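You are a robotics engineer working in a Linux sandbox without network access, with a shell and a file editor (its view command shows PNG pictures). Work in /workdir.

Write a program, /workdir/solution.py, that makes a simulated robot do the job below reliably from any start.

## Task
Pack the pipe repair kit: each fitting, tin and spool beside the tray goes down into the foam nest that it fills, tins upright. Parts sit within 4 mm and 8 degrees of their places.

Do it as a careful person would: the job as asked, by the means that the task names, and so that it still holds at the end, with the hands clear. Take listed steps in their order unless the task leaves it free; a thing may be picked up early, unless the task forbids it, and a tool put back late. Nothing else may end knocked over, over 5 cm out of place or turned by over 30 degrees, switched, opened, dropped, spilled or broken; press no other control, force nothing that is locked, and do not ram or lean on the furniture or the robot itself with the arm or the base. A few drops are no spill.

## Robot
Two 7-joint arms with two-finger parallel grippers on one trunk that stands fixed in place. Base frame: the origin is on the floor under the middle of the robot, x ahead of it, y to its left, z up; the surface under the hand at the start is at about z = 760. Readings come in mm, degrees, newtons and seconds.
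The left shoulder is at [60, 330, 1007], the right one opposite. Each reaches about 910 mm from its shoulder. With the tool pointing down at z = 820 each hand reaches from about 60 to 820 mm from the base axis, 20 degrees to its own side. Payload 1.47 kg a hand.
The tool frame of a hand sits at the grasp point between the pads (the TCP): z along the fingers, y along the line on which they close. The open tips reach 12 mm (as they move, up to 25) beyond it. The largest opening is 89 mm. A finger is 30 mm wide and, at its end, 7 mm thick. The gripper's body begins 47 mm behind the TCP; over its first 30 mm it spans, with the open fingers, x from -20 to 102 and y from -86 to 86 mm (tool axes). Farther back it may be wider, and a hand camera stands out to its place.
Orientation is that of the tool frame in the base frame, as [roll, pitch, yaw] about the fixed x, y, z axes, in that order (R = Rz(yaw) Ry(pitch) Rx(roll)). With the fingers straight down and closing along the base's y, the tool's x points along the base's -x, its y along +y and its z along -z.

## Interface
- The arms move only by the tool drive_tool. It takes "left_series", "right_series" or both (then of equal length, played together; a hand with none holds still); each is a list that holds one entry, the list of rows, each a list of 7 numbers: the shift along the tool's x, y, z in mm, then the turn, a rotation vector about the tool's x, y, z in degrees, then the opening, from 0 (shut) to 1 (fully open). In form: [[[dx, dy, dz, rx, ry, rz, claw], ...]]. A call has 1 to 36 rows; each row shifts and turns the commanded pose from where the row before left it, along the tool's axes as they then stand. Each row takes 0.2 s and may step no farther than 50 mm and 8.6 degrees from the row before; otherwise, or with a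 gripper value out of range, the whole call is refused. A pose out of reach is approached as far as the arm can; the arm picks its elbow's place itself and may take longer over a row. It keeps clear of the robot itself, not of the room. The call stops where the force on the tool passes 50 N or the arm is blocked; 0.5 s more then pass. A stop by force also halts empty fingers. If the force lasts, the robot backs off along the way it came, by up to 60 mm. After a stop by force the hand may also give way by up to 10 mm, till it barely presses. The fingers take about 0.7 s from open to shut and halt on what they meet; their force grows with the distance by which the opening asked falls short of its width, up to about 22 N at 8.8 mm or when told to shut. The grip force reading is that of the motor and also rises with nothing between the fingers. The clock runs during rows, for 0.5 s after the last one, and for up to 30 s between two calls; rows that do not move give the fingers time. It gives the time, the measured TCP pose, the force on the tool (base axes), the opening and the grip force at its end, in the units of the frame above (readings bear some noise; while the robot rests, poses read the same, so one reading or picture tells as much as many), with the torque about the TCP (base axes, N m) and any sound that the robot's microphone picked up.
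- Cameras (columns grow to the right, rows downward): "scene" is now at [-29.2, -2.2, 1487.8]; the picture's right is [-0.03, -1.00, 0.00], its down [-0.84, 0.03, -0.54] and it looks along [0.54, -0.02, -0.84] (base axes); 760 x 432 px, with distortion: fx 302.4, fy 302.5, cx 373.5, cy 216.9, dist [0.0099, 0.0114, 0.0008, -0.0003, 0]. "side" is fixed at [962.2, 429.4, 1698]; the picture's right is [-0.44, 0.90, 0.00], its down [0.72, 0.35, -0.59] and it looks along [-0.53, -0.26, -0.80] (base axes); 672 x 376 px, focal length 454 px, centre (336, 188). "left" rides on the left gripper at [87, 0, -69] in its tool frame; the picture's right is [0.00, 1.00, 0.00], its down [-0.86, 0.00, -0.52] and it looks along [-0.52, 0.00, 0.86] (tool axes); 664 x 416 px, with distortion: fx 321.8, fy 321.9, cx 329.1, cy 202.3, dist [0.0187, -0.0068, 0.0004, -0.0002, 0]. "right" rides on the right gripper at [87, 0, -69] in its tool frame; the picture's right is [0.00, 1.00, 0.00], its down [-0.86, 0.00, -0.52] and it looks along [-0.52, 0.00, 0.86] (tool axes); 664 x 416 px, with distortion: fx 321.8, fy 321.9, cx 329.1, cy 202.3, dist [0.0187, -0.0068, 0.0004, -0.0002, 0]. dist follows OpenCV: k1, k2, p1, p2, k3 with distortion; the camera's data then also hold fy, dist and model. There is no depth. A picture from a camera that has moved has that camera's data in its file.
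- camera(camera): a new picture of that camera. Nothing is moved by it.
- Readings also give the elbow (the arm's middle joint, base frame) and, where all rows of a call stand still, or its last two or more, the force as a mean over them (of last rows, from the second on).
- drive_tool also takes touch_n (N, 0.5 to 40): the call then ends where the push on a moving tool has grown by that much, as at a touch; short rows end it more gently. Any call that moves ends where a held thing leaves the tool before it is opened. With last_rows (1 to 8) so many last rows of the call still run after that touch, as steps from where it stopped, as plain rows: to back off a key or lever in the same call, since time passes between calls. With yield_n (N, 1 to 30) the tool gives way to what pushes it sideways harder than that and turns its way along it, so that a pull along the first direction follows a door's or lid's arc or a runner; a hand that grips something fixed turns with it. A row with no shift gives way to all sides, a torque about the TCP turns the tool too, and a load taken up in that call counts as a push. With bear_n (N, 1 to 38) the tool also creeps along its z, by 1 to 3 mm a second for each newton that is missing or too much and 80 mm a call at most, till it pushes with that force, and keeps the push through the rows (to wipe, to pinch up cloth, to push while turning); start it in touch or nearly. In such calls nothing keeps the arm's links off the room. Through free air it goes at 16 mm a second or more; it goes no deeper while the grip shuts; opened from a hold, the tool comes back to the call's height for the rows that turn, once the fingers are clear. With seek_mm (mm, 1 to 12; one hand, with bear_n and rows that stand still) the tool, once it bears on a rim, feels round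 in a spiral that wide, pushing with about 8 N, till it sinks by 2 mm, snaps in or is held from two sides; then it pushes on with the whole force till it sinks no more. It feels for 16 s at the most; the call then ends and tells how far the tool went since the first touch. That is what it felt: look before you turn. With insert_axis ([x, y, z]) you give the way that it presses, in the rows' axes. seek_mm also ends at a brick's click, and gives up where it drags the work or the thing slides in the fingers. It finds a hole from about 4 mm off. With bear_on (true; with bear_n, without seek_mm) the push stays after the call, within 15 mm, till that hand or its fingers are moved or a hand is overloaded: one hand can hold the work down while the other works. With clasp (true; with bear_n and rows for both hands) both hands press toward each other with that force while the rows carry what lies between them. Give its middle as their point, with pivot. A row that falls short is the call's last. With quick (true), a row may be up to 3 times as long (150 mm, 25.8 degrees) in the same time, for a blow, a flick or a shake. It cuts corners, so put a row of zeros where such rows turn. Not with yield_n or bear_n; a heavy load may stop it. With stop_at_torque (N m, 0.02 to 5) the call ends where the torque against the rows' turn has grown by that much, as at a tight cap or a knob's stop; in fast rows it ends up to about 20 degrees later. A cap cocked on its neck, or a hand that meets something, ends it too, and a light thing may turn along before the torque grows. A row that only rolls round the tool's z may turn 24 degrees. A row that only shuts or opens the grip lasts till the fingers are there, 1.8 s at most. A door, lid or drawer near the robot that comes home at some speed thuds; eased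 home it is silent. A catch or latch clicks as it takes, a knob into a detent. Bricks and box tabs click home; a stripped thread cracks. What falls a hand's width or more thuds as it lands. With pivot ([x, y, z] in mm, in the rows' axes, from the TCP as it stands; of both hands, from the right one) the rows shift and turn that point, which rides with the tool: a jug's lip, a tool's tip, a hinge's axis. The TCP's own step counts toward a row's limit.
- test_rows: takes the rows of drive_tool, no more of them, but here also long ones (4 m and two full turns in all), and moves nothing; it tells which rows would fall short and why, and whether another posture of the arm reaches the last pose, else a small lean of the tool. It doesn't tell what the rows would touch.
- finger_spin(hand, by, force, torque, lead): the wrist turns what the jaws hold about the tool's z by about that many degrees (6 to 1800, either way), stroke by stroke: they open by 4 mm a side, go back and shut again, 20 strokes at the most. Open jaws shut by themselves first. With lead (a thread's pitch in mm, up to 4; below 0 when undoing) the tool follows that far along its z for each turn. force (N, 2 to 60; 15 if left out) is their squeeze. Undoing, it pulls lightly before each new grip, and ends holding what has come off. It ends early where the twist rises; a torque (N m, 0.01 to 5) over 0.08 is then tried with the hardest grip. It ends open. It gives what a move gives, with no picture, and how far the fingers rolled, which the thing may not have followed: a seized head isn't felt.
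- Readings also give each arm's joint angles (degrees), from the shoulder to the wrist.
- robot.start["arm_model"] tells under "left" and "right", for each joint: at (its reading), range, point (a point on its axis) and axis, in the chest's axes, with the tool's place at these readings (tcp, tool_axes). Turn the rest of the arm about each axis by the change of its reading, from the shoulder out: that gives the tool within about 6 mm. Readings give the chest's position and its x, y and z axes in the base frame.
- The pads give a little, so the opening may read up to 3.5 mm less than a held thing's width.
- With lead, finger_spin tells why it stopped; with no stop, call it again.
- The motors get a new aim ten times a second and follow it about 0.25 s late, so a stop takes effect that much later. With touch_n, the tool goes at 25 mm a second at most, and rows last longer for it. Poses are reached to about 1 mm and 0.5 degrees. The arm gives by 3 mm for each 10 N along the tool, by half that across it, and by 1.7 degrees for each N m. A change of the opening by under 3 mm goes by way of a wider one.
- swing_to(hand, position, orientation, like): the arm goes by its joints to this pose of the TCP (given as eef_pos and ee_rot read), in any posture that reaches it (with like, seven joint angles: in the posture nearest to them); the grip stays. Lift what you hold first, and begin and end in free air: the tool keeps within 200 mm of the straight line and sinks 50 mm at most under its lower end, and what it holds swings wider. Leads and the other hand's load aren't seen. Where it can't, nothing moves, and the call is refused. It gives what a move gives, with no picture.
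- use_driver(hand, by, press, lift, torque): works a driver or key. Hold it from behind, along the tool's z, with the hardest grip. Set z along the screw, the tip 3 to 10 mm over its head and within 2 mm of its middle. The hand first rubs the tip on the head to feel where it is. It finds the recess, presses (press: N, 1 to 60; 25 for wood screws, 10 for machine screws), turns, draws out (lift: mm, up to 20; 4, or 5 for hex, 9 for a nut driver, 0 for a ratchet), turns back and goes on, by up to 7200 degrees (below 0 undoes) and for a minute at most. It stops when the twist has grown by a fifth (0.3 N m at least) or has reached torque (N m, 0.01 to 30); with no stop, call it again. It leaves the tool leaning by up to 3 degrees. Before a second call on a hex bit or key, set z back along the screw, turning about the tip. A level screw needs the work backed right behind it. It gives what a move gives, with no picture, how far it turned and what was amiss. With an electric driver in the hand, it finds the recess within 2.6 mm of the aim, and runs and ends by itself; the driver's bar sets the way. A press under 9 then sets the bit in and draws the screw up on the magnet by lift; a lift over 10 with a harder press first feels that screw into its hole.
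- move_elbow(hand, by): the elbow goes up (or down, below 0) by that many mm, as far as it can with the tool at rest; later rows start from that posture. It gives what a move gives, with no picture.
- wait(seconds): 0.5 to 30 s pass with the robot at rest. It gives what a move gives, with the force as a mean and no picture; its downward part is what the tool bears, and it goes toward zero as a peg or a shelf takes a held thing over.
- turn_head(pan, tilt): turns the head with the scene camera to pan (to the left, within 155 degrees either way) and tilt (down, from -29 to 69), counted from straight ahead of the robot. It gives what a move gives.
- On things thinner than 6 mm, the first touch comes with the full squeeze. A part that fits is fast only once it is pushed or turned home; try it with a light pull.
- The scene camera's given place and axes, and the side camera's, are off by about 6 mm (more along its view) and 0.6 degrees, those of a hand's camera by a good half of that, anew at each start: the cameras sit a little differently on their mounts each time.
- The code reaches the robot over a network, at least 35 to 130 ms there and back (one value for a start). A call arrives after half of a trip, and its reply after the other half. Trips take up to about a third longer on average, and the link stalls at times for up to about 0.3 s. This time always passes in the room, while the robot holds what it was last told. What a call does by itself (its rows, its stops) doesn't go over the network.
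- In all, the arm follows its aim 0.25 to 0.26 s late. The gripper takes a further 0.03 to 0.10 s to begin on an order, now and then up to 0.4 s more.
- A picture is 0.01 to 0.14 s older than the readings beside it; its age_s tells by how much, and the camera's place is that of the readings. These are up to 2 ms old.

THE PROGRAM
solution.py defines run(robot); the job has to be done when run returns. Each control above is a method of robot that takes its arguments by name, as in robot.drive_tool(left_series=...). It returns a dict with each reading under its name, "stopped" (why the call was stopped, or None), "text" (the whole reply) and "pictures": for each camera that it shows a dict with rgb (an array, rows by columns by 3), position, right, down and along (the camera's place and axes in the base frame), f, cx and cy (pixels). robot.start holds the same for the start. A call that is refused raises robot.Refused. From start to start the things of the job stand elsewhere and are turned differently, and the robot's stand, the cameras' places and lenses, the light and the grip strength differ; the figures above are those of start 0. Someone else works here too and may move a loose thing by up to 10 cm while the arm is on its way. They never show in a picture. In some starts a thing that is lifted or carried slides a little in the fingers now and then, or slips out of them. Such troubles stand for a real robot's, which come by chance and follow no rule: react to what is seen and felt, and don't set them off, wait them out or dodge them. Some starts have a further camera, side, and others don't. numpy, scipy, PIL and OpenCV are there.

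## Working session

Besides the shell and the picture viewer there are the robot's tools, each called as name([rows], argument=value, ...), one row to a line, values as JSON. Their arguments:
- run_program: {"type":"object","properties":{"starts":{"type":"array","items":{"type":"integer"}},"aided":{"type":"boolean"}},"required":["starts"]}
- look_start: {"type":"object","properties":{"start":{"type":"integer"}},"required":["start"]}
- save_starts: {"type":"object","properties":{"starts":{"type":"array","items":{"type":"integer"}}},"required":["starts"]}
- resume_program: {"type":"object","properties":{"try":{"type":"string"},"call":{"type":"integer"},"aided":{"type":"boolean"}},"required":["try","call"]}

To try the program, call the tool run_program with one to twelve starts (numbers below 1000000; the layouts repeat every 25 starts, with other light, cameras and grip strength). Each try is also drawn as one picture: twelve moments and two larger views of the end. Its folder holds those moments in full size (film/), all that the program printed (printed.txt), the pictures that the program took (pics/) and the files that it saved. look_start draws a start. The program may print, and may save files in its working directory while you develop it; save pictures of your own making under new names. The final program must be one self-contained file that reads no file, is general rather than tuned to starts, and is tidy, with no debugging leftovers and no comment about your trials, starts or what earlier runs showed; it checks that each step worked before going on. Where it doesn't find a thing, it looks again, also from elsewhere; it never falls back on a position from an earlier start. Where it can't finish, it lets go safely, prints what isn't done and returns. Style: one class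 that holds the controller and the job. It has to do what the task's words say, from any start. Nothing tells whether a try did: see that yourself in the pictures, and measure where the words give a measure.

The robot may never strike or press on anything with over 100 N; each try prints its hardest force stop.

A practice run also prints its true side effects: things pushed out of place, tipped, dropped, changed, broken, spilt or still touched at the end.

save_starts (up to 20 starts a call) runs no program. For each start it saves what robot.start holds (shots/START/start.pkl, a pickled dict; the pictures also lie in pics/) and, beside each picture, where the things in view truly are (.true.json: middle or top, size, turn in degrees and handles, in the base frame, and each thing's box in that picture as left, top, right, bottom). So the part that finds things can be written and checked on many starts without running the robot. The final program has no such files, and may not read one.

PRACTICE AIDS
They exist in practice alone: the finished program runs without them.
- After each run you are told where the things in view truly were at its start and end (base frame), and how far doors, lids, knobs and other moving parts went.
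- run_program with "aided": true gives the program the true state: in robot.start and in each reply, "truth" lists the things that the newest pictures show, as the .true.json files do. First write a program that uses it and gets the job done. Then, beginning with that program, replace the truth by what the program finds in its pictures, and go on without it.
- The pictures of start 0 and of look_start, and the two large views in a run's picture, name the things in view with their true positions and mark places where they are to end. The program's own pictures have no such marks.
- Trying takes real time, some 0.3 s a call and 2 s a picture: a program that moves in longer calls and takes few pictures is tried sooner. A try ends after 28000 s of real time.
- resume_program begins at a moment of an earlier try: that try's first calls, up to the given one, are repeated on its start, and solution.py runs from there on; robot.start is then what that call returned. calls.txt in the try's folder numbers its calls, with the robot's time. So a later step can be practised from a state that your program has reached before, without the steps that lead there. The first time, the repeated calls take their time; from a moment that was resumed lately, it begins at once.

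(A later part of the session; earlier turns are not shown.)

```bash
cd /workdir && ls && wc -l src/*.py && cat src/a_geom.py
```

```text
R.npy
build.sh
col0.py
col1.py
core0.py
dev.py
exp1.py
lib0.py
mkstate.py
mont.py
motion.py
mount0.pkl
o0.txt
o1.txt
ov.py
ov2.py
pics
runs
shots
solution.py
src
src_v1
start0
state.pkl
t1.py
t10.py
t11.py
t12.py
t13.py
t14.py
t15.py
t16.py
t17.py
t18.py
t2.py
t3.py
t4.py
t5.py
t6.py
t7.py
t8.py
t9.py
trayfit0.py
v
  357 src/a_geom.py
  526 src/b_vision.py
   92 src/c_arm.py
  502 src/d_job.py
   41 src/x_exp.py
   44 src/z_dev.py
 1562 total
"""Packs the pipe repair kit: every part beside the tray goes into the foam nest that it fills.

Parts, tray and fingers are modelled as convex solids and found by fitting their outlines to the
hand cameras' pictures. Lengths are in mm, angles in degrees, poses are 4 x 4 matrices.
"""
from itertools import accumulate, product
from types import SimpleNamespace as Record

import cv2
import numpy as np
from scipy.spatial import ConvexHull
from scipy.spatial.transform import Rotation

# ------------------------------------------------------------------ poses

UP = np.array([0.0, 0.0, 1.0])
inv = np.linalg.inv
norm = np.linalg.norm


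def pose(at=(0, 0, 0), yaw=0.0, pitch=0.0, roll=0.0):
    T = np.eye(4)
    T[:3, :3] = Rotation.from_euler("ZYX", [yaw, pitch, roll], degrees=True).as_matrix()
    T[:3, 3] = at
    return T


def twist(step):
    """The pose of a shift followed by a rotation vector."""
    T = np.eye(4)
    T[:3, :3] = Rotation.from_rotvec(step[3:], degrees=True).as_matrix()
    T[:3, 3] = step[:3]
    return T


def untwist(T):
    return np.concatenate([T[:3, 3], Rotation.from_matrix(T[:3, :3]).as_rotvec(degrees=True)])


def apply(T, points):
    return np.asarray(points, float) @ T[:3, :3].T + T[:3, 3]


def raised(T, by):
    return pose((0, 0, by)) @ T


def heading(vector):
    return float(np.degrees(np.arctan2(vector[1], vector[0])))


def tilt(T):
    return float(np.degrees(np.arccos(np.clip(T[2, 2], -1, 1))))


def wrap(angle):
    return (angle + 180) % 360 - 180


def unit(vectors):
    return vectors / norm(vectors, axis=-1, keepdims=True)


def ramp(x, low, high):
    return np.clip((x - low) / (high - low), 0, 1)


# ------------------------------------------------------------------ solids


def lathe(*rings, sides=32):
    """The corners of a convex solid round the z axis, from the (height, radius) of its rings."""
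    a = np.radians((np.arange(sides) + 0.5) * 360 / sides)
    return np.concatenate([np.column_stack([r * np.cos(a), r * np.sin(a), np.full(sides, h)]) for h, r in rings])


def rod(axis, low, high, radius, at=(0, 0, 0), sides=32):
    """The corners of a cylinder or prism along the x, y or z axis (0, 1 or 2)."""
    return np.roll(lathe((low, radius), (high, radius), sides=sides), axis + 1, axis=1) + at


def disc(axis, level, side, radius, at=(0, 0, 0)):
    """A round patch on a face that looks toward side (+1 or -1) of the axis."""
    return rod(axis, level - side, level + 0.02 * side, radius, at)


def box(xs, ys, zs):
    return np.array(list(product(xs, ys, zs)), float)


def ball(radius, at):
    return np.concatenate([rod(2, -radius * np.sin(a), radius * np.sin(a), radius * np.cos(a), at, 20)
                           for a in np.radians([9, 27, 45, 68])])


def make_shape(solids):
    """Joins (material, corners) solids and strews marks along their exposed edges."""
    planes, marks = [], []
    for index, (_, corners) in enumerate(solids):
        hull = ConvexHull(corners)
        planes.append(np.unique(hull.equations.round(5), axis=0))
        for face, k in product(range(len(hull.simplices)), range(3)):
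            other = hull.neighbors[face, k]
            n1, n2 = hull.equations[face, :3], hull.equations[other, :3]
            if other < face or n1 @ n2 > 0.9999:
                continue
            a, b = corners[np.delete(hull.simplices[face], k)]
            count = max(1, round(norm(b - a) / 2.5))
            marks += [[*(a + (b - a) * (i + 0.5) / count), *unit(b - a), *n1, *n2, index] for i in range(count)]
    marks = np.array(marks)
    first = np.cumsum([0] + [len(p) for p in planes[:-1]])
    planes = np.concatenate(planes)
    outside = np.maximum.reduceat(marks[:, :3] @ planes[:, :3].T + planes[:, 3], first, axis=1)
    outside[np.arange(len(marks)), marks[:, 12].astype(int)] = 1
    marks = marks[(outside > -0.01).all(axis=1)]
    corners = np.concatenate([c for _, c in solids])
    return Record(solids=solids, planes=planes, first=first, marks=marks, corners=corners,
                  cloud=np.concatenate([corners[::2], marks[::3, :3]]),
                  centre=(corners.min(axis=0) + corners.max(axis=0)) / 2)


def first_hit(shape, eye, points, grow=0.0):
    """How far along each ray (1 at its point) the shape begins; infinite where it is missed."""
    start = shape.planes[:, :3] @ eye + shape.planes[:, 3] - grow
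    slope = (points - eye) @ shape.planes[:, :3].T
    t = -start / np.where(slope == 0, 1e-12, slope)
    enter = np.maximum.reduceat(np.where(slope < 0, t, 0), shape.first, axis=1)
    leave = np.minimum.reduceat(np.where(slope >= 0, t, np.inf), shape.first, axis=1)
    return np.where(enter < leave, enter, np.inf).min(axis=1)


def outline(shape, T, eye):
    """The edges seen from eye: points, outward normals, and which lie against the background."""
    eye = apply(inv(T), eye)
    m = shape.marks
    front1, front2 = (((eye - m[:, :3]) * m[:, k:k + 3]).sum(axis=1) > 0 for k in (6, 9))
    sharp = (m[:, 6:9] * m[:, 9:12]).sum(axis=1) < 0.8
    keep = (front1 != front2) | (front1 & front2 & sharp)
    m, rim = m[keep], (front1 != front2)[keep]
    keep = first_hit(shape, eye, m[:, :3], -0.15) > 0.997
    m, rim = m[keep], rim[keep]
    normals = unit(np.cross(m[:, 3:6], eye - m[:, :3]))
    normals *= np.where((normals * (m[:, 6:9] + m[:, 9:12])).sum(axis=1) < 0, -1, 1)[:, None]
    outer = rim & np.isinf(first_hit(shape, eye, m[:, :3] + 0.8 * normals))
    return apply(T, m[:, :3]), normals @ T[:3, :3].T, outer


# ------------------------------------------------------------------ the kit

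TABLE = 760.0
NEST_FLOOR, FOAM_TOP = 8.0, 23.0          # above the table
TRAY_HALF, TRAY_RIM = (131.25, 207.25), 4.0
PIPE, BORE, ARM = 16.7, 13.3, 38.0        # the slip fittings' radii and the length of their arms
AXLE = (0, 0, PIPE)


def make_kind(name, solids, nest, grips, turns, flip=None):
    """A part's frame has its origin under the part and z up, as it sits in its nest.

    nest: the outline of the nest, counter-clockwise.
    grips: (x, y, closing direction, width, height of the fingertips), all from above.
    turns: how often the part repeats in a turn about z (0: round).
    flip: the heading of a level axis about which half a turn leaves the part the same.
    """
    shape = make_shape(solids)
    middle = pose((0, 0, shape.centre[2]))
    flipped = None if flip is None else middle @ pose(yaw=flip, roll=180) @ pose(yaw=-flip) @ inv(middle)
    return Record(name=name, shape=shape, nest=np.array(nest, float), grips=grips, turns=turns, flipped=flipped,
                  height=shape.corners[:, 2].max(), radius=norm(shape.corners - shape.centre, axis=1).max())


def circle(radius, sides=48):
    return lathe((0, radius), sides=sides)[:, :2]


def tin(label, radius, shoulder, lid, top):
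    return [(label, rod(2, 0, shoulder, radius)), ("pale", disc(2, shoulder, 1, radius - 1.5)),
            ("pale", disc(2, 0, -1, radius - 1.5)), ("pale", rod(2, shoulder - 1, top, lid))]


def sockets(*ends):
    return [("any", disc(axis, ARM * side, side, BORE, AXLE)) for axis, side in ends]


def make_kinds():
    r, a = PIPE + 1.15, ARM + 1.15
    bend = [(a, -r), (a, r), (r, r), (r, a), (-r, a)]
    valve_side = [(44.3, -18.1), (44.3, 18.1), (18.4, 18.1), (18.4, 22), (-18.4, 22), (-18.4, 18.1)]
    kinds = [
        make_kind("cap", [("wall", lathe((0, 13.5), (21, 13.5), (26.1, 11.9))), ("pale", disc(2, 26.1, 1, 11.6))],
                  circle(14.75), [(0, 0, 0, 27, 11)], 0),
        make_kind("spool", [("blue", rod(2, 0, 22.6, 29)), ("pale", disc(2, 22.6, 1, 26.6)),
                            ("pale", disc(2, 0, -1, 26.6)), ("any", disc(2, 22.62, 1, 14.5)),
                            ("any", disc(2, -0.02, -1, 14.5))],
                  circle(30.25), [(0, 0, 0, 58, 9)], 0, flip=0),
        make_kind("plug", [("brass", rod(2, 0, 14.5, 17.3, sides=6)),
                           ("brass", lathe((13.5, 13.4), (29.3, 12.7), (30.9, 11.5))), ("glare", disc(2, 30.9, 1, 11))],
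                  circle(18.6, 6), [(0, 0, 0, 26, 17), (0, 0, 30, 26, 17)], 6),
        make_kind("elbow", [("pale", rod(0, 0, ARM, PIPE, AXLE)), ("pale", rod(1, 0, ARM, PIPE, AXLE)),
                            ("pale", ball(PIPE, AXLE))] + sockets((0, 1), (1, 1)),
                  bend + [(-r, -r)], [(10.65, 7, 0, 54.7, 11), (7, 10.65, 90, 54.7, 11)], 1, flip=45),
        make_kind("tee", [("pale", rod(0, -ARM, ARM, PIPE, AXLE)), ("pale", rod(1, 0, ARM, PIPE, AXLE))]
                  + sockets((0, 1), (0, -1), (1, 1)),
                  bend + [(-r, r), (-a, r), (-a, -r)], [(0, 10.65, 90, 54.7, 11), (0, 2, 0, 76, 11)], 1, flip=90),
        make_kind("cross", [("pale", rod(0, -ARM, ARM, PIPE, AXLE)), ("pale", rod(1, -ARM, ARM, PIPE, AXLE))]
                  + sockets((0, 1), (0, -1), (1, 1), (1, -1)),
                  bend + [(-r, r)] + [(-x, -y) for x, y in bend + [(-r, r)]],
                  [(0, 0, 0, 76, 11), (0, 0, 90, 76, 11)], 4, flip=0),
        make_kind("valve", [("pale", rod(0, -43, 43, 17.3, (0, 0, 21))), ("pale", rod(0, -14, 14, 21, (0, 0, 21))),
                            ("pale", rod(2, 30, 49.5, 7.5)), ("red", rod(2, 48.5, 56.5, 10)),
                            ("red", box((-29.5, 29.5), (-4.2, 4.2), (54.5, 60)))]
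                  + [("any", disc(0, 43 * side, side, BORE, (0, 0, 21))) for side in (1, -1)],
                  valve_side + [(-x, -y) for x, y in valve_side], [(0, 0, 90, 42, 14), (0, 0, 0, 86, 16)], 2),
        make_kind("coupling", [("wall", rod(2, 0, 54, PIPE)), ("any", disc(2, 54, 1, BORE)),
                               ("any", disc(2, 0, -1, BORE))], circle(17.9), [(0, 0, 0, 33.4, 26)], 0, flip=0),
        make_kind("primer tin", tin("purple", 21, 52.7, 12.4, 64.8), circle(22.2), [(0, 0, 0, 42, 26)], 0),
        make_kind("cement tin", tin("orange", 25.4, 61.7, 15.1, 73.4), circle(26.7), [(0, 0, 0, 50.8, 32)], 0),
    ]
    return {kind.name: kind for kind in kinds}


KINDS = make_kinds()
NESTS = [(KINDS[name], pose((x, y, NEST_FLOOR), yaw)) for name, x, y, yaw in (
    ("cap", -51.7, -147.5, 0), ("cap", -102.7, -143.5, 0), ("cap", -79.7, -181.5, 0),
    ("spool", 88.2, -155.5, 0), ("spool", 10.2, -155.5, 0), ("plug", -47.7, -100.5, 30), ("plug", -100.7, -97.5, 30),
    ("elbow", -97.7, 59.6, -90), ("elbow", -97.7, -42.6, 0), ("tee", 20.3, 51.5, 90), ("tee", -3.8, -48.5, -90),
    ("cross", 6.4, 151.5, 0), ("valve", -84.5, 142.5, 90),
    ("coupling", 90.2, 36.5, 0), ("coupling", 90.2, -19.5, 0), ("coupling", 90.2, -75.5, 0),
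    ("primer tin", 90.2, 95.5, 0), ("cement tin", 90.2, 162.5, 0))]


def level(corners, height):
    return np.column_stack([corners, np.full(len(corners), height)])


def rectangle(half_x, half_y):
    return np.array([(half_x, -half_y), (half_x, half_y), (-half_x, half_y), (-half_x, -half_y)])


def border(corners):
    """Points along a level, counter-clockwise polygon, with its direction at each."""
    points, tangents = [], []
    for a, b in zip(corners, np.roll(corners, -1, axis=0)):
        count = max(1, int(norm(b - a) / 4))
        points += [a + (b - a) * (i + 1) / (count + 1) for i in range(count)]
        tangents += [unit(b - a)] * count
    return np.array(points), np.array(tangents)


NEST_EDGES = [apply(T, level(kind.nest, 0)) for kind, T in NESTS]
FOAM_EDGE = level(rectangle(TRAY_HALF[0] - TRAY_RIM, TRAY_HALF[1] - TRAY_RIM), FOAM_TOP)
FOAM_MARKS = [np.concatenate(column) for column in zip(*(
    border(level(edge[:, :2], FOAM_TOP)) for edge in [FOAM_EDGE[::-1]] + NEST_EDGES))]
RIM_COUNT = len(border(FOAM_EDGE)[0])
RIM_RISE = 2.8
TRAY_SHAPE = make_shape([("dark", np.concatenate([level(rectangle(*TRAY_HALF), z) for z in (0, FOAM_TOP)]))])
NEST_DEPTH = FOAM_TOP - NEST_FLOOR
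TALLEST = max(kind.height for kind in KINDS.values())


def on_tray(tray, points, margin=0.0):
    return (abs(apply(inv(tray), points))[..., :2] < np.add(TRAY_HALF, margin)).all(axis=-1)


def middle_of(part):
    return apply(part.T, part.kind.shape.centre)


def lowest(kind, T):
    return float(apply(T, kind.shape.corners)[:, 2].min())


def highest(kind, T):
    return float(apply(T, kind.shape.corners)[:, 2].max())


def laid(kind, T, height):
    """The pose moved up or down till the part rests on that level."""
    return raised(T, height - lowest(kind, T))


def settled(kind, T):
    """The pose made exact if it shows the part standing on the table, the foam or a nest's floor."""
    if tilt(T) > 90 and kind.flipped is not None:
        T = T @ kind.flipped
    for height in TABLE + np.array([0, NEST_FLOOR, FOAM_TOP]):
        if tilt(T) < 6 and abs(T[2, 3] - height) < 4:
            upright = pose(yaw=heading(T[:, 0]))
            return pose((*(apply(T, kind.shape.centre) - apply(upright, kind.shape.centre))[:2], height)) @ upright
    return T


def nest_of(tray, kind, T):
    """The number of the nest of its kind in which the part sits, or None."""
    for k, (fits, place) in enumerate(NESTS):
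        if fits is kind and tilt(T) < 6 and norm((tray @ place - T)[:3, 3]) < 3.5:
            return k
    return None


def clash(a, b):
    """Whether two parts would fill the same space."""
    distance = norm(middle_of(a) - middle_of(b))
    if distance > a.kind.radius + b.kind.radius:
        return False
    points, shape = apply(inv(b.T) @ a.T, a.kind.shape.cloud), b.kind.shape
    outside = np.maximum.reduceat(points @ shape.planes[:, :3].T + shape.planes[:, 3], shape.first, axis=1)
    return distance < 20 or outside.min() < -4


def wanted(parts):
    """The kinds of which there are more nests than parts."""
    return [kind for kind in KINDS.values()
            if sum(part.kind is kind for part in parts) < sum(nest[0] is kind for nest in NESTS)]


# ------------------------------------------------------------------ the gripper

FULL_OPENING = 89.0


def tip_length(opening):
    """How far the fingertips reach beyond the TCP."""
    return float(np.interp(opening, [0, 15, 27, 40, 53, 65, 77, 89], [24.5, 25.2, 25.1, 24.2, 22.6, 20.1, 16.6, 12.4]))


def finger_boxes(opening):
    """(x, y, z) ranges, in the tool frame, of the pad, its back and the knuckle of the +y finger."""
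    y, tip = opening / 2, tip_length(opening)
    return [((-15, 15), (y, y + 7), (tip - 38, tip)), ((-12, 12), (y, y + 14), (tip - 45, tip - 17)),
            ((-18, 18), (y + 2, y + 22), (tip - 60, tip - 40)), ((-18, 18), (y + 2, y + 44), (-77, tip - 55))]


def finger_shape(opening):
    return make_shape([("dark", box(*b) * (1, side, 1)) for b in finger_boxes(opening) for side in (1, -1)])


def hand_boxes(opening):
    """The finger's boxes, with those of the hand's body and its camera."""
    return finger_boxes(opening) + [((-22, 104), (0, 30), (-77, -47)), ((-45, 104), (0, 60), (-200, -77))]


def hand_corners(tool, opening):
    return apply(tool, np.concatenate([box(*b) * (1, side, 1) for b in hand_boxes(opening) for side in (1, -1)]))


def hand_gap(tool, opening, points):
    """The least distance from the points to the hand and to the space that it sweeps coming down."""
    p = apply(inv(tool), points)
    p[:, 1] = abs(p[:, 1])
    boxes = hand_boxes(opening)
    low = np.array([(x[0], y[0], -400) for x, y, _ in boxes])
    high = np.array([(x[1], y[1], z[1]) for x, y, z in boxes])
    beyond = np.maximum(low - p[:, None], p[:, None] - high)
    return float((norm(np.maximum(beyond, 0), axis=2) + np.minimum(beyond.max(axis=2), 0)).min())
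```

```bash
cd /workdir && sed -n 1,330p src/b_vision.py
```

```text
# ------------------------------------------------------------------ pictures

UNKNOWN, WOOD, DARK, FLOOR, RIM = range(5)      # what a pixel shows if no part is in the way


def make_view(picture, mount=np.eye(4)):
    """A picture with its camera's pose (corrected by mount) and the channels that the fits use."""
    given = np.eye(4)
    given[:3] = np.column_stack([picture[key] for key in ("right", "down", "along", "position")])
    given[:3, :3] = Rotation.from_matrix(given[:3, :3]).as_matrix()
    smooth = cv2.GaussianBlur(np.asarray(picture["rgb"], np.float32), (0, 0), 0.8)
    r, g, b = cv2.split(smooth)
    log_r, log_g, log_b = cv2.split(np.log(smooth + 4))
    focal = np.array([picture["f"], picture.get("fy", picture["f"])])
    return Record(given=given, T=given @ mount, focal=focal, centre=np.array([picture["cx"], picture["cy"]]),
                  dist=np.array(picture.get("dist", np.zeros(5)), float), size=r.shape, fingers=None,
                  tint=cv2.merge([log_r - log_g, log_b - (log_r + log_g) / 2, (log_r + log_g) / 2]),
                  signal=cv2.merge([(r + g + b) / 3, 2.5 * (b - (r + g) / 2), 1.5 * (r - g)]), warmth=r - b)


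def add_hand(view, tool, opening):
    """Notes where the fingers are in a hand camera's view."""
    view.tool, view.fingers = tool, finger_shape(opening)
    mask = np.zeros(view.size, np.uint8)
    for _, corners in view.fingers.solids:
        paint(mask, project(view, apply(tool, corners)), 1)
    view.finger_mask = grown(mask, 2)
    return view


def project(view, points):
    q = (np.asarray(points, float) - view.T[:3, 3]) @ view.T[:3, :3]
    depth = np.maximum(q[..., 2], 1.0)
    x, y = q[..., 0] / depth, q[..., 1] / depth
    k1, k2, p1, p2, k3 = view.dist
    r2 = x * x + y * y
    k, lens = 1 + k1 * r2 + k2 * r2 ** 2 + k3 * r2 ** 3, r2 < 3
    u = np.where(lens, x * k + 2 * p1 * x * y + p2 * (r2 + 2 * x * x), x)
    v = np.where(lens, y * k + p1 * (r2 + 2 * y * y) + 2 * p2 * x * y, y)
    return np.stack([u, v], axis=-1) * view.focal + view.centre


def unproject(view, pixel, height):
    """The point at that height which the pixel shows."""
    xy = (np.asarray(pixel, float) - view.centre) / view.focal
    ray = view.T[:3, :3] @ np.append(xy / (1 + view.dist[0] * (xy @ xy)), 1)
    return view.T[:3, 3] + ray * (height - view.T[2, 3]) / min(ray[2], -1e-3)


def pixel_size(view, point):
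    return float(max((point - view.T[:3, 3]) @ view.T[:3, 2], 20.0) / view.focal[0])


def in_picture(view, pixels, margin=3):
    return ((pixels >= margin) & (pixels <= np.array(view.size[::-1]) - 1 - margin)).all(axis=-1)


def sample(image, pixels):
    """The image at a (rows, columns, 2) array of pixel positions."""
    return cv2.remap(image, np.clip(pixels, -1e4, 1e4).astype(np.float32), None, cv2.INTER_LINEAR,
                     borderMode=cv2.BORDER_REPLICATE)


def paint(image, pixels, value, convex=True):
    corners = np.round(np.clip(pixels, -2e4, 2e4) * 16).astype(np.int32)
    cv2.fillPoly(image, [cv2.convexHull(corners) if convex else corners], value, shift=4)
    return image


def grown(mask, pixels):
    size = 2 * max(1, round(pixels)) + 1
    return cv2.dilate(mask.astype(np.uint8), cv2.getStructuringElement(cv2.MORPH_ELLIPSE, (size, size))) > 0


def silhouette(view, things):
    """The pixels that the (shape, pose) pairs cover."""
    mask = np.zeros(view.size, np.uint8)
    for shape, T in things:
        if (apply(T, shape.centre) - view.T[:3, 3]) @ view.T[:3, 2] > 40:
            for _, corners in shape.solids:
                paint(mask, project(view, apply(T, corners)), 1)
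    return mask > 0


def plan_view(view, image, grid):
    """The image at the points of a level grid, and which of them it shows."""
    pixels = project(view, grid)
    seen = in_picture(view, pixels)
    if view.fingers is not None:
        seen &= sample(view.finger_mask.astype(np.float32), pixels) == 0
    return sample(image, pixels), seen


def level_grid(step, height):
    """Points over the space before the robot: x grows with the rows, y with the columns."""
    x, y = np.meshgrid(np.arange(0, 1100, step), np.arange(-900, 900, step), indexing="ij")
    return np.stack([x, y, np.full(x.shape, height)], axis=-1)


def locate_tray(views, filled=()):
    """The tray's rough pose, from the pattern of yellow nests in dark foam; None if it isn't seen."""
    step, half = 4.0, 62
    grid = level_grid(step, TABLE + (NEST_FLOOR + FOAM_TOP) / 2)
    total, count = np.zeros((2, *grid.shape[:2]), np.float32)
    for view in views:
        yellow, seen = plan_view(view, ramp(-view.tint[..., 1], 0.1, 0.9), grid)
        total += seen * (yellow - 0.3)
        count += seen
    plan, best, tray = total / np.maximum(count, 1), 0.35, None
    for yaw in range(0, 360, 4):
        pattern = np.zeros((2 * half + 1, 2 * half + 1), np.uint8)
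        for edge, value in [(FOAM_EDGE, 1)] + [(edge, 2 * (k not in filled)) for k, edge in enumerate(NEST_EDGES)]:
            paint(pattern, apply(pose(yaw=yaw), edge)[:, 1::-1] / step + half, value, convex=False)
        foam, floors = pattern == 1, pattern == 2
        match = cv2.matchTemplate(plan, np.float32(floors / floors.sum() - foam / foam.sum()), cv2.TM_CCORR)
        _, score, _, (column, row) = cv2.minMaxLoc(match)
        if score > best:
            best, tray = score, pose((*grid[row + half, column + half, :2], TABLE), yaw)
    return tray


def wood_colour(views, tray):
    """The table's tint at a few levels of light, as one camera shows it round the tray."""
    grid = level_grid(4.0, TABLE)
    beyond = (abs(apply(inv(tray), grid))[..., :2] - TRAY_HALF).max(axis=-1)
    tints = np.concatenate([tint[seen & (beyond > 15) & (beyond < 110)]
                            for tint, seen in (plan_view(view, view.tint, grid) for view in views)])
    tints = tints[tints[:, 2].argsort()]
    return np.array([np.median(tints[int(low * len(tints)):int(high * len(tints))], axis=0)
                     for low, high in ((0.35, 0.65), (0.65, 0.8), (0.8, 0.9), (0.9, 0.96))])


def against_wood(view, wood):
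    """How much redder, bluer and lighter than the table each pixel is."""
    red, blue, light = cv2.split(view.tint)
    usual = [np.interp(light, wood[:, 2], wood[:, k]).astype(np.float32) for k in (0, 1)]
    return red - usual[0], blue - usual[1], light - np.float32(wood[0, 2])


def table_outline(views, woods, tray):
    """The corners of the wooden top that the tray stands on."""
    grid = level_grid(4.0, TABLE)
    top = (abs(apply(inv(tray), grid))[..., :2] < np.add(TRAY_HALF, 30)).all(axis=-1)
    votes, count = np.zeros((2, *top.shape))
    for view in views:
        red, blue, light = against_wood(view, woods[view.hand])
        woody, seen = plan_view(view, np.float32((abs(red) < 0.15) & (abs(blue) < 0.13) & (light > -0.8)), grid)
        votes += seen * woody
        count += seen
    top |= votes > 0.45 * count
    _, labels = cv2.connectedComponents(cv2.morphologyEx(top.astype(np.uint8), cv2.MORPH_OPEN, np.ones((7, 7), np.uint8)))
    middle = np.unravel_index(norm(grid - tray[:3, 3], axis=-1).argmin(), top.shape)
    return cv2.convexHull(np.float32(grid[labels == labels[middle]][:, :2]))[:, 0].astype(float)


def read_colours(view, wood, tray, table):
    """Adds to the view how well each pixel matches each material and how unlike its background it is."""
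    red, blue, light = against_wood(view, wood)
    match = {"blue": ramp(blue, 0.45, 0.6) * ramp(-red, 0.1, 0.2),
             "purple": ramp(blue, 0.2, 0.35) * ramp(red, 0.05, 0.15),
             "orange": ramp(red, 0.25, 0.4) * ramp(-blue, 0.1, 0.3),
             "red": ramp(red, 0.45, 0.65),
             "brass": ramp(-blue, 0.17, 0.3) * ramp(red, 0.45, 0.35)}
    coloured = np.max(list(match.values()), axis=0)
    pale = ramp(blue, 0.06, 0.14)
    dark = ramp(light, -0.6, -1.0) * (1 - coloured)
    woody = 1 - np.maximum(coloured, pale)

    ground = np.full(view.size, UNKNOWN, np.uint8)
    edge = border(level(table, TABLE))[0]
    paint(ground, project(view, edge[(edge - view.T[:3, 3]) @ view.T[:3, 2] > 30]), WOOD)
    paint(ground, project(view, apply(tray, TRAY_SHAPE.corners + 1.5 * np.sign(TRAY_SHAPE.corners) * (1, 1, 0))), RIM)
    paint(ground, project(view, apply(tray, FOAM_EDGE)), DARK)
    floors, mouths = np.zeros((2, *view.size), np.uint8)
    for edge in NEST_EDGES:
        paint(floors, project(view, apply(tray, edge)), 1, convex=False)
        paint(mouths, project(view, apply(tray, edge + NEST_DEPTH * UP)), 1, convex=False)
    ground[grown(floors & mouths, 2)] = FLOOR
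    ground[view.finger_mask] = UNKNOWN
    view.ground, view.tray = ground, tray

    usual = np.choose(ground, [np.maximum(0.5, dark), woody, dark, np.maximum(match["brass"], dark),
                               np.maximum(ramp(red, 0.15, 0.3), dark)]).astype(np.float32)
    view.unusual = 1 - usual
    match["pale"] = pale * (1 - coloured) * np.where(ground > WOOD, 1 - dark, 1)
    for label in ("purple", "orange"):
        match[label] = np.maximum(match[label], 0.7 * (1 - coloured) * ramp(light, -1.3, -1.0))
    match["brass"] = np.maximum(match["brass"], 0.7 * match["pale"] * ramp(light, -0.2, 0.0))
    evidence = {name: m - usual - 0.5 * (1 - m) * (1 - usual) for name, m in match.items()}
    evidence["wall"] = np.maximum(evidence["pale"], (1 - coloured) * (1.4 * ramp(blue, 0, 0.12) - 0.4) - (ground > WOOD))
    evidence["glare"] = np.maximum(evidence["brass"], 0.6 * ramp(light, -0.1, 0.1) - 0.2)
    evidence["any"] = 0.7 * view.unusual - 0.1
    view.evidence = {name: np.float32(e * (ground != UNKNOWN)) for name, e in evidence.items()}


# ------------------------------------------------------------------ fitting outlines


def profiles(view, points, normals, reach):
    """Pixel positions across each edge, half a pixel apart, and the mm per step."""
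    pixels = project(view, points)
    across = project(view, points + 0.1 * normals) - pixels
    steps = np.arange(-2 * reach - 4, 2 * reach + 5)
    return pixels[:, None] + 0.5 * steps[:, None] * unit(across)[:, None], steps, 0.05 / norm(across, axis=1)


def strongest(slope, merit, steps, reach):
    """For each profile, the step of the best peak of slope near the middle, and its merit."""
    peak = (slope >= np.roll(slope, 1, axis=1)) & (slope > np.roll(slope, -1, axis=1)) & (abs(steps) <= 2 * reach)
    best = (merit * peak * np.exp(-0.5 * (steps / (1.2 * reach)) ** 2)).argmax(axis=1).clip(1, len(steps) - 2)
    rows = np.arange(len(best))
    a, b, c = (slope[rows, best + k] for k in (-1, 0, 1))
    fine = np.clip(0.5 * (a - c) / np.minimum(a - 2 * b + c, -1e-6), -0.5, 0.5)
    return steps[best] + fine, (merit * peak)[rows, best]


def edge_record(points, normals, shift, step, merit, outer):
    """Edges with how far along its normal each was seen (in mm and in pixels) and how clearly."""
    return Record(points=points, normals=normals, offset=shift * step, pixels=shift / 2, scale=2 * step,
                  merit=merit, outer=outer)


def neighbours(view, kind, T):
    """The known parts that stand near a part at T, but not in its place, and may hide some of it."""
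    eye, middle = view.T[:3, 3], apply(T, kind.shape.centre)
    ray = unit(middle - eye)
    return [(part.kind.shape, part.T) for part in view.parts for way in [middle_of(part) - middle]
            if norm(way) > 25 and way @ ray < 10 and norm(np.cross(way, ray)) < kind.radius + part.kind.radius]


def part_edges(view, kind, T, reach):
    eye = view.T[:3, 3]
    points, normals, outer = outline(kind.shape, T, eye)
    keep = in_picture(view, project(view, points))
    if keep.sum() < 8:
        return None
    for shape, where in [(view.fingers, view.tool), (TRAY_SHAPE, view.tray)] + neighbours(view, kind, T):
        back = inv(where)
        keep &= first_hit(shape, apply(back, eye), apply(back, points), 0.3) > 0.99
    shown = keep.mean()
    if keep.sum() < 8:
        return None
    points, normals, outer = points[keep], normals[keep], outer[keep]
    pixels, steps, step = profiles(view, points, normals, reach)
    signal, unusual = sample(view.signal, pixels), sample(view.unusual, pixels)
    slope = norm(np.roll(signal, 1, axis=1) - np.roll(signal, -1, axis=1), axis=2)
    strength = slope ** 2 / (slope ** 2 + (2.5 + 0.025 * signal[..., 0]) ** 2)
    contrast = np.roll(unusual, 4, axis=1) - np.roll(unusual, -4, axis=1)
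    merit = strength * np.where(outer[:, None], np.clip(0.55 + contrast, 0.1, 1), 0.5)
    shift, merit = strongest(slope, merit, steps, reach)
    edges = edge_record(points, normals, shift, step, merit, outer)
    edges.shown = shown
    return edges


def tray_edges(view, tray, hidden, reach):
    """Where the grey foam ends: at the mouths of the yellow nests and at the red rim."""
    eye = apply(inv(tray), view.T[:3, 3])
    points, tangents = (column.copy() for column in FOAM_MARKS)
    on_rim = np.arange(len(points)) < RIM_COUNT
    beyond = np.cross(UP, tangents)
    slant = ((eye - points) * beyond).sum(axis=1) / (eye[2] - FOAM_TOP)
    points -= beyond * (on_rim * RIM_RISE * np.maximum(slant, 0))[:, None]
    normals = unit(np.cross(eye - points, tangents))
    points, normals = apply(tray, points), normals @ tray[:3, :3].T
    pixels = project(view, points)
    keep = in_picture(view, pixels, reach + 3) & (sample(hidden.astype(np.float32), pixels[None])[0] == 0)
    wall = norm(project(view, points - NEST_DEPTH * slant[:, None] * (beyond @ tray[:3, :3].T)) - pixels, axis=1)
    keep &= on_rim | (slant < 0) | (wall > 5)
    if keep.sum() < 8:
        return None
    points, normals = points[keep], -normals[keep]
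    pixels, steps, step = profiles(view, points, normals, reach)
    warmth, tint = sample(view.warmth, pixels), sample(view.tint, pixels)
    slope = np.roll(warmth, 1, axis=1) - np.roll(warmth, -1, axis=1)
    colour = tint[..., 0] - tint[..., 1]
    inner, outer = np.roll(colour, 4, axis=1), np.roll(colour, -5, axis=1)
    merit = ramp(slope, 0.7, 4) * ramp(inner - outer, 0.12, 0.3) * ramp(outer, 0.45, 0.2)
    shift, merit = strongest(slope, merit, steps, reach)
    return edge_record(points, normals, shift, step, merit, np.ones(len(points), bool))


def levers(edges, frame):
    """How far each edge moves along its normal for a unit of each component of a twist in frame."""
    normals = edges.normals @ frame[:3, :3]
    return np.hstack([normals, np.radians(np.cross(apply(inv(frame), edges.points), normals))])


def solve(lever, edges, reach, drift, spread):
    """The robust least-squares step; drift (the way gone so far) is held back within spread."""
    offset, scale, merit = (np.concatenate([getattr(e, key) for e in edges]) for key in ("offset", "scale", "merit"))
    step, prior = np.zeros(len(drift)), 1 / np.square(spread)
    for width in np.geomspace(reach, max(0.6, reach / 4), 4):
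        weight = merit / (1 + ((offset - lever @ step) / scale / width) ** 2) ** 2 / (1.5 * scale) ** 2
        step = np.linalg.solve(lever.T @ (lever * weight[:, None]) + np.diag(prior),
                               lever.T @ (weight * offset) - prior * drift)
    return step


def agreement(edges):
    """For each point of an outline, how well it lies on a clear edge of the picture (0 to 1)."""
    return edges.merit * ramp(abs(edges.pixels), 2.0 + 0.3 / edges.scale, 0.8 + 0.3 / edges.scale)


def support(edges):
    good = [agreement(e)[e.outer] for e in edges if e is not None]
    return float(np.concatenate(good).mean()) if sum(map(len, good)) else 0.0


def align(measure, T, frame, spread, reaches):
    """Moves T by twists in frame till the edges that measure(T, reach) finds lie on the model's."""
    moved = np.eye(4)
    for reach in reaches:
        edges = [e for e in measure(frame @ moved @ inv(frame) @ T, reach) if e is not None]
        if not edges:
            return T
        lever = np.concatenate([levers(e, frame @ pose(moved[:3, 3])) for e in edges])
        step = solve(lever, edges, reach, untwist(moved), np.asarray(spread, float))
        moved = pose(moved[:3, 3]) @ twist(step) @ pose(-moved[:3, 3]) @ moved
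    return frame @ moved @ inv(frame) @ T


RESTING = (20, 20, 0.05, 0.05, 0.05, 30)        # spread of a thing that lies on a level surface
NESTED = (1.5, 1.5, 1.5, 4, 4, 3)
TUMBLED = (20, 20, 20, 30, 30, 30)


def calibrate(views, tray):
    """Fits the tray's pose and the camera's offset on its mount to views from several sides."""
    mount, moved = np.eye(4), np.zeros(6)
```

```bash
cd /workdir && sed -n 330,530p src/b_vision.py; cat src/c_arm.py
```

```text
    mount, moved = np.eye(4), np.zeros(6)
    for reach in (10, 7, 5, 3, 2, 2):
        seen = [(view, tray_edges(view, tray, view.finger_mask, reach)) for view in views]
        seen = [(view, e) for view, e in seen if e is not None]
        lever = np.concatenate([np.hstack([levers(e, tray), -levers(e, view.T)]) for view, e in seen])
        step = solve(lever, [e for _, e in seen], reach, np.concatenate([moved, untwist(mount)]),
                     np.array([20, 20, 0.5, 0.05, 0.05, 5, 4, 4, 7, 0.4, 0.4, 0.4]))
        tray, moved, mount = tray @ twist(step[:6]), moved + step[:6], mount @ twist(step[6:])
        for view in views:
            view.T = view.given @ mount
    return tray, mount, support([e for _, e in seen])


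def fit_part(views, kind, T, spread=RESTING, frame=None, reaches=(6, 4, 3, 2)):
    """Fits a part's outline to the views and judges the result."""
    middle = apply(T, kind.shape.centre)
    views = [view for view in views if in_picture(view, project(view, middle), -15)]
    T = align(lambda T, reach: [part_edges(view, kind, T, reach) for view in views],
              T, pose(middle) if frame is None else frame, spread, reaches)
    return judge(views, kind, T)


def stencil(view, kind, T, origin, size, shrink):
    """For each material, the pixels of a reduced window in which the part shows it."""
    solids = [(material, apply(T, corners)) for material, corners in kind.shape.solids]
    solids.sort(key=lambda solid: -norm(solid[1].mean(axis=0) - view.T[:3, 3]))
    floor = TABLE + FOAM_TOP if on_tray(view.tray, T[:3, 3]) else -np.inf
    names = sorted({material for material, _ in solids})
    canvas = np.zeros(size, np.uint8)
    for material, corners in solids:
        if corners[:, 2].max() > floor:
            pixels = project(view, np.maximum(corners, (-np.inf, -np.inf, floor)))
            paint(canvas, (pixels - origin + 0.5) / shrink - 0.5, names.index(material) + 1)
    return {name: canvas == k + 1 for k, name in enumerate(names)}


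def colour_fit(view, kind, T):
    """The evidence that the pixels which the part would cover show its materials, and their area (both mm^2)."""
    pixels = project(view, apply(T, kind.shape.corners))
    low, high = (np.clip(corner, 0, view.size[::-1]).astype(int) for corner in (pixels.min(axis=0), pixels.max(axis=0) + 1))
    window = np.s_[low[1]:high[1], low[0]:high[0]]
    clear = view.ground[window] != UNKNOWN
    if not clear.any():
        return np.zeros(2)
    clear &= ~silhouette(view, neighbours(view, kind, T))[window]
    values = np.concatenate([view.evidence[name][window][mask & clear]
                             for name, mask in stencil(view, kind, T, low, clear.shape, 1).items()])
    return np.array([values.sum(), len(values)]) * pixel_size(view, apply(T, kind.shape.centre)) ** 2


def judge(views, kind, T):
    """A part with its quality (up to 1), the score that ranks rival fits, and how many whole views show it."""
    edges = [e for view in views for e in [part_edges(view, kind, T, 3)] if e is not None]
    evidence, area = sum((colour_fit(view, kind, T) for view in views), np.zeros(2))
    score = evidence + 15 * sum((agreement(e) - np.where(e.outer, 0.35, 0.2)).sum() for e in edges)
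    return Record(kind=kind, T=T, quality=0.6 * support(edges) + 0.4 * evidence / max(area, 1), score=score,
                  support=support(edges), shown=sum(e.shown for e in edges), nest=None,
                  match=float(np.concatenate([agreement(e) for e in edges]).mean()) if edges else 0.0)


def fit_held(view, kind, T, spread, frame, way):
    """The fit at T of a part in the fingers, unless one that is shifted along way (tool axes) is clearly better."""
    stayed = fit_part([view], kind, T, np.minimum(spread, (1.5, 0.7, 0.3, 0.2, 0.3, 1.5)), frame, (6, 4, 3, 2))
    shifted = max((fit_part([view], kind, pose(view.tool[:3, :3] @ way * k) @ T, spread, frame, (7, 4, 3, 2, 2))
                   for k in range(-3, 4)), key=lambda fit: fit.match)
    note("tight", stayed, T, stayed.match, frame=frame)
    note("loose", shifted, T, shifted.match, frame=frame)
    return shifted if shifted.match > stayed.match + 0.07 else stayed


def guess_poses(view, taken, seed, guesses):
    """Slides each (kind, pose at the origin) over the picture round seed; gives the best places first."""
    centre = unproject(view, seed, TABLE + 20)
    mm = pixel_size(view, centre)
    shrink = max(1, round(1.6 / mm))
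    half, slide = int(62 / mm / shrink), int(28 / mm / shrink)
    origin = np.round(seed).astype(int) - (half + slide) * shrink
    span = 2 * (half + slide) * shrink
    shift = np.float32([[1, 0, -origin[0]], [0, 1, -origin[1]]])
    windows = {}
    for name, evidence in view.evidence.items():
        window = cv2.warpAffine(np.where(taken, np.minimum(evidence, -0.2), evidence), shift, (span, span))
        windows[name] = cv2.resize(window, (span // shrink,) * 2, interpolation=cv2.INTER_AREA)
    ranked = []
    for kind, rest in guesses:
        middle = apply(rest, kind.shape.centre)
        T = pose(unproject(view, seed, middle[2]) - middle) @ rest
        masks = stencil(view, kind, T, origin + slide * shrink, (2 * half, 2 * half), shrink)
        score = sum(cv2.matchTemplate(windows[name], mask.astype(np.float32), cv2.TM_CCORR)
                    for name, mask in masks.items())
        _, best, _, where = cv2.minMaxLoc(score)
        place = unproject(view, seed + (np.array(where) - slide) * shrink, middle[2])
        ranked.append((best, kind, pose(place - middle) @ rest))
    return sorted(ranked, key=lambda guess: -guess[0])


def upright_guesses(kind):
    return [(kind, pose((0, 0, TABLE), yaw)) for yaw in (np.arange(0, 360 / kind.turns, 15) if kind.turns else [0])]


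def tumbled_guesses(kind, height):
    """Poses of a part that has fallen any way round and rests on that level."""
    ways = np.arange(0, 360 / kind.turns, 45 if kind.turns < 6 else 60) if kind.turns else [0]
    tips = [pose(pitch=angle) @ pose(yaw=way) for way in ways for angle in range(30, 181 if kind.flipped is None else 91, 30)]
    return [(kind, laid(kind, pose(yaw=yaw) @ tip, height))
            for tip in [np.eye(4)] + tips for yaw in range(0, 360, 15 if kind.turns or tilt(tip) % 179 > 1 else 360)]


def distinct(ranked, count):
    """The best few guesses that differ clearly from one another."""
    chosen = []
    for score, kind, T in ranked:
        axes = [2] if kind.turns in (0, 6) else [0, 2]
        if score > 0.45 * ranked[0][0] and len(chosen) < count and all(
                other is not kind or norm((T - U)[:3, axes]) > 0.55 for other, U in chosen):
            chosen.append((kind, T))
    return chosen


def identify(views, blob, taken):
    """The part, upright on the table, that best explains in all views what a blob shows in one."""
    guesses = [guess for kind in KINDS.values() for guess in upright_guesses(kind)]
    ranked, fits = guess_poses(blob.view, taken, blob.middle, guesses), []
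    for score, kind, T in ranked:
        if score <= 0.45 * ranked[0][0] or len(fits) == 8:
            break
        rivals = [fit for fit in fits if fit.kind is kind]
        if len(rivals) < 2 and not any(abs(untwist(inv(fit.T) @ T)[5]) < 20 for fit in rivals):
            fits.append(fit_part(views, kind, fit_part([blob.view], kind, T, reaches=(6, 4)).T, reaches=(5, 3, 2)))
    return fits


def identify_fallen(views, blob, taken, kinds):
    """Fits of these kinds, lying any way round on the table or the tray, to what a blob shows."""
    height = TABLE + FOAM_TOP * on_tray(blob.view.tray, blob.place)
    guesses, fits = [guess for kind in kinds for guess in tumbled_guesses(kind, height)], []
    for kind, T in distinct(guess_poses(blob.view, taken, blob.middle, guesses), 14):
        ray = apply(T, kind.shape.centre) - blob.view.T[:3, 3]
        T = max((pose(ray / ray[2] * dz) @ T for dz in (0, -15, -8, 8, 16)),
                key=lambda T: sum(colour_fit(view, kind, T)[0] for view in views))
        fit = fit_part(views, kind, T, TUMBLED, reaches=(8, 6, 4, 3, 2))
        T = settled(kind, fit.T)
        if lowest(kind, T) > TABLE - 3:
            fits.append(fit_part(views, kind, T, reaches=(3, 2)))
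    return fits


def blobs(view, mask):
    """The middles and areas (mm^2) of the mask's patches that are large enough for a part."""
    solid = cv2.morphologyEx(mask.astype(np.uint8), cv2.MORPH_CLOSE, np.ones((3, 3), np.uint8))
    count, _, stats, middles = cv2.connectedComponentsWithStats(cv2.morphologyEx(
        solid, cv2.MORPH_OPEN, np.ones((3, 3), np.uint8)))
    found = []
    for k in range(1, count):
        place = unproject(view, middles[k], TABLE + 20)
        area = stats[k, cv2.CC_STAT_AREA] * pixel_size(view, place) ** 2
        if area > 200:
            found.append(Record(view=view, area=area, middle=middles[k], place=place))
    return found


def covered(view, parts):
    return grown(silhouette(view, [(part.kind.shape, part.T) for part in parts]), 3)


def find_parts(views, parts, within, fallen=False):
    """Adds to the parts those that the views show where within(point) holds; fallen ones only if asked."""
    def clearest(blob):
        free = cv2.distanceTransform(np.pad(~blob.view.finger_mask, 1).astype(np.uint8), cv2.DIST_L2, 3)
        room = free[round(blob.middle[1]) + 1, round(blob.middle[0]) + 1] * pixel_size(blob.view, blob.place)
        return (norm(blob.place[:2] - blob.view.T[:2, 3]) - min(blob.area, 600)) / 20 - min(room, 50)

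    def unexplained(view):
        return (view.unusual > 0.5) & ((view.ground == WOOD) | (fallen & (view.ground > WOOD))) & ~covered(view, parts)

    doubtful, count = [], -1
    while count < len(parts) and wanted(parts):
        count = len(parts)
        found = [blob for view in views for blob in blobs(view, unexplained(view)) if within(blob.place)]
        for blob in sorted(found, key=clearest):
            taken = covered(blob.view, parts)
            tried = sum(norm(middle_of(fit) - blob.place) < 35 for fit in doubtful)
            if taken[round(blob.middle[1]), round(blob.middle[0])] or tried >= 3 or not wanted(parts):
                continue
            fits = [] if on_tray(blob.view.tray, blob.place) else identify(views, blob, taken)
            if fallen:
                fits += identify_fallen(views, blob, taken, wanted(parts))
            fit = max(fits, key=lambda fit: fit.score, default=None)
            if fit and fallen: note("found", fit.kind.name, middle_of(fit), tilt(fit.T), fit.quality, fit.shown, fit.score)
            if fit and not any(clash(fit, part) for part in parts):
                sure = fit.quality > 0.65 and fit.shown > 0.8 and fit.kind in wanted(parts)
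                (parts if sure else doubtful).append(fit)
    for fit in sorted(doubtful, key=lambda fit: -fit.score):
        if fit.quality > 0.45 and fit.kind in wanted(parts) and not any(clash(fit, part) for part in parts):
            parts.append(fit)


# ------------------------------------------------------------------ the arms

HANDS = ("left", "right")
SIDE = {"left": 1, "right": -1}
OTHER = {"left": "right", "right": "left"}
SHOULDER = {hand: np.array([60.0, 330.0 * SIDE[hand], 1007.0]) for hand in HANDS}
CAMERA, CAMERA_AXIS = np.array([87.0, 0.0, -69.0]), np.array([-0.516, 0.0, 0.856])
DOWN = pose(roll=180)
SWING_HEIGHT = TABLE + 165


def tool_pose(at, yaw, lean=0.0):
    """Fingers down, the camera on the side of yaw; with lean the fingers point toward that side."""
    return pose(at, yaw, -lean) @ DOWN


def viewpoint(target, yaw, lean, distance):
    """The tool pose from which the hand's camera looks at the target."""
    return tool_pose(target, yaw, lean) @ pose(-CAMERA - distance * CAMERA_AXIS)


def tool_yaw(tool):
    return heading(tool[:, 1]) + 90


def lean_of(tool):
    return 180 - tilt(tool)


def azimuth(hand, point):
    return heading(point - SHOULDER[hand])


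def shoulder_distance(point):
    return min(norm(point[:2] - shoulder[:2]) for shoulder in SHOULDER.values())


def wrist_turn(hand, tool):
    return wrap(tool_yaw(tool) - azimuth(hand, tool[:3, 3]))


def in_reach(hand, tool):
    """Whether the wrist that carries the tool is neither too far from the shoulder nor too near, nor bent too far."""
    flange = apply(tool, (0, 0, -247)) - SHOULDER[hand]
    wrist = norm(flange - 76 * unit(flange - (flange @ tool[:3, 2]) * tool[:3, 2]))
    outward = tool[:2, 2] @ unit(tool[:2, 3] - SHOULDER[hand][:2])
    return ((140 if lean_of(tool) < 30 else 260) < wrist < 640 and outward > -0.5
            and abs(wrist_turn(hand, tool)) < (150 if wrist > 200 else 100))


def path(hand, start, goal, stride):
    """Poses on the straight way to the goal, along which the wrist stays clear of its stop."""
    turns = wrist_turn(hand, start), wrist_turn(hand, goal)
    leans = [pose(yaw=-tool_yaw(T)) @ pose(-T[:3, 3]) @ T for T in (start, goal)]
    bend = untwist(inv(leans[0]) @ leans[1])
    for count in range(1, 200):
        poses = [start]
        for t in np.arange(1, count + 1) / count:
            t = 0.5 * t + 0.5 * t * t * (3 - 2 * t)
            at = start[:3, 3] + t * (goal[:3, 3] - start[:3, 3])
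            poses.append(pose(at, azimuth(hand, at) + turns[0] + t * (turns[1] - turns[0])) @ leans[0] @ twist(t * bend))
        steps = np.array([untwist(inv(a) @ b) for a, b in zip(poses, poses[1:])])
        if norm(steps[:, :3], axis=1).max() <= stride and norm(steps[:, 3:], axis=1).max() <= 8.4:
            break
    return list(steps)


def loop(radius):
    """Steps out to a small circle across the tool, round it and back to its middle."""
    angles = np.linspace(0, 2 * np.pi, round(6 + 4 * radius))
    points = np.pad(radius * np.column_stack([np.cos(angles), np.sin(angles)]), ((1, 1), (0, 4)))
    return list(np.diff(points, axis=0))


def twins(kind, T):
    """The poses that look the same as T; for a part that lies on its side, also those with its ends swapped."""
    ends = [np.eye(4)] + ([kind.flipped] if kind.flipped is not None and tilt(T) > 45 else [])
    return [T @ end @ pose(yaw=yaw) for end in ends for yaw in np.arange(0, 360, 360 / (kind.turns or 24))]


def holds(kind, leans=(0,), rises=(0,), depths=(5,)):
    """Ways to hold a part, cheapest first: the tool's pose in the part's frame and the fingers' openings.

    The tool leans about the line between the pads; its tips pass that line by the depth.
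    """
    return sorted((Record(tool=tool_pose((x, y, tip + 5 + rise), closing + turn, lean) @ pose((0, 0, depth - tip_length(width))),
                          cost=2.0 * (width > kind.grips[0][3]) + abs(lean) / 60 + rise / 8 + abs(9 - depth) / 4,
                          width=width, approach=min(width + 16, FULL_OPENING))
                   for x, y, closing, width, tip in kind.grips for turn in ((90, -90) if kind.turns % 2 else (90,))
                   for lean, rise, depth in product(leans, rises, depths)), key=lambda hold: hold.cost)
```

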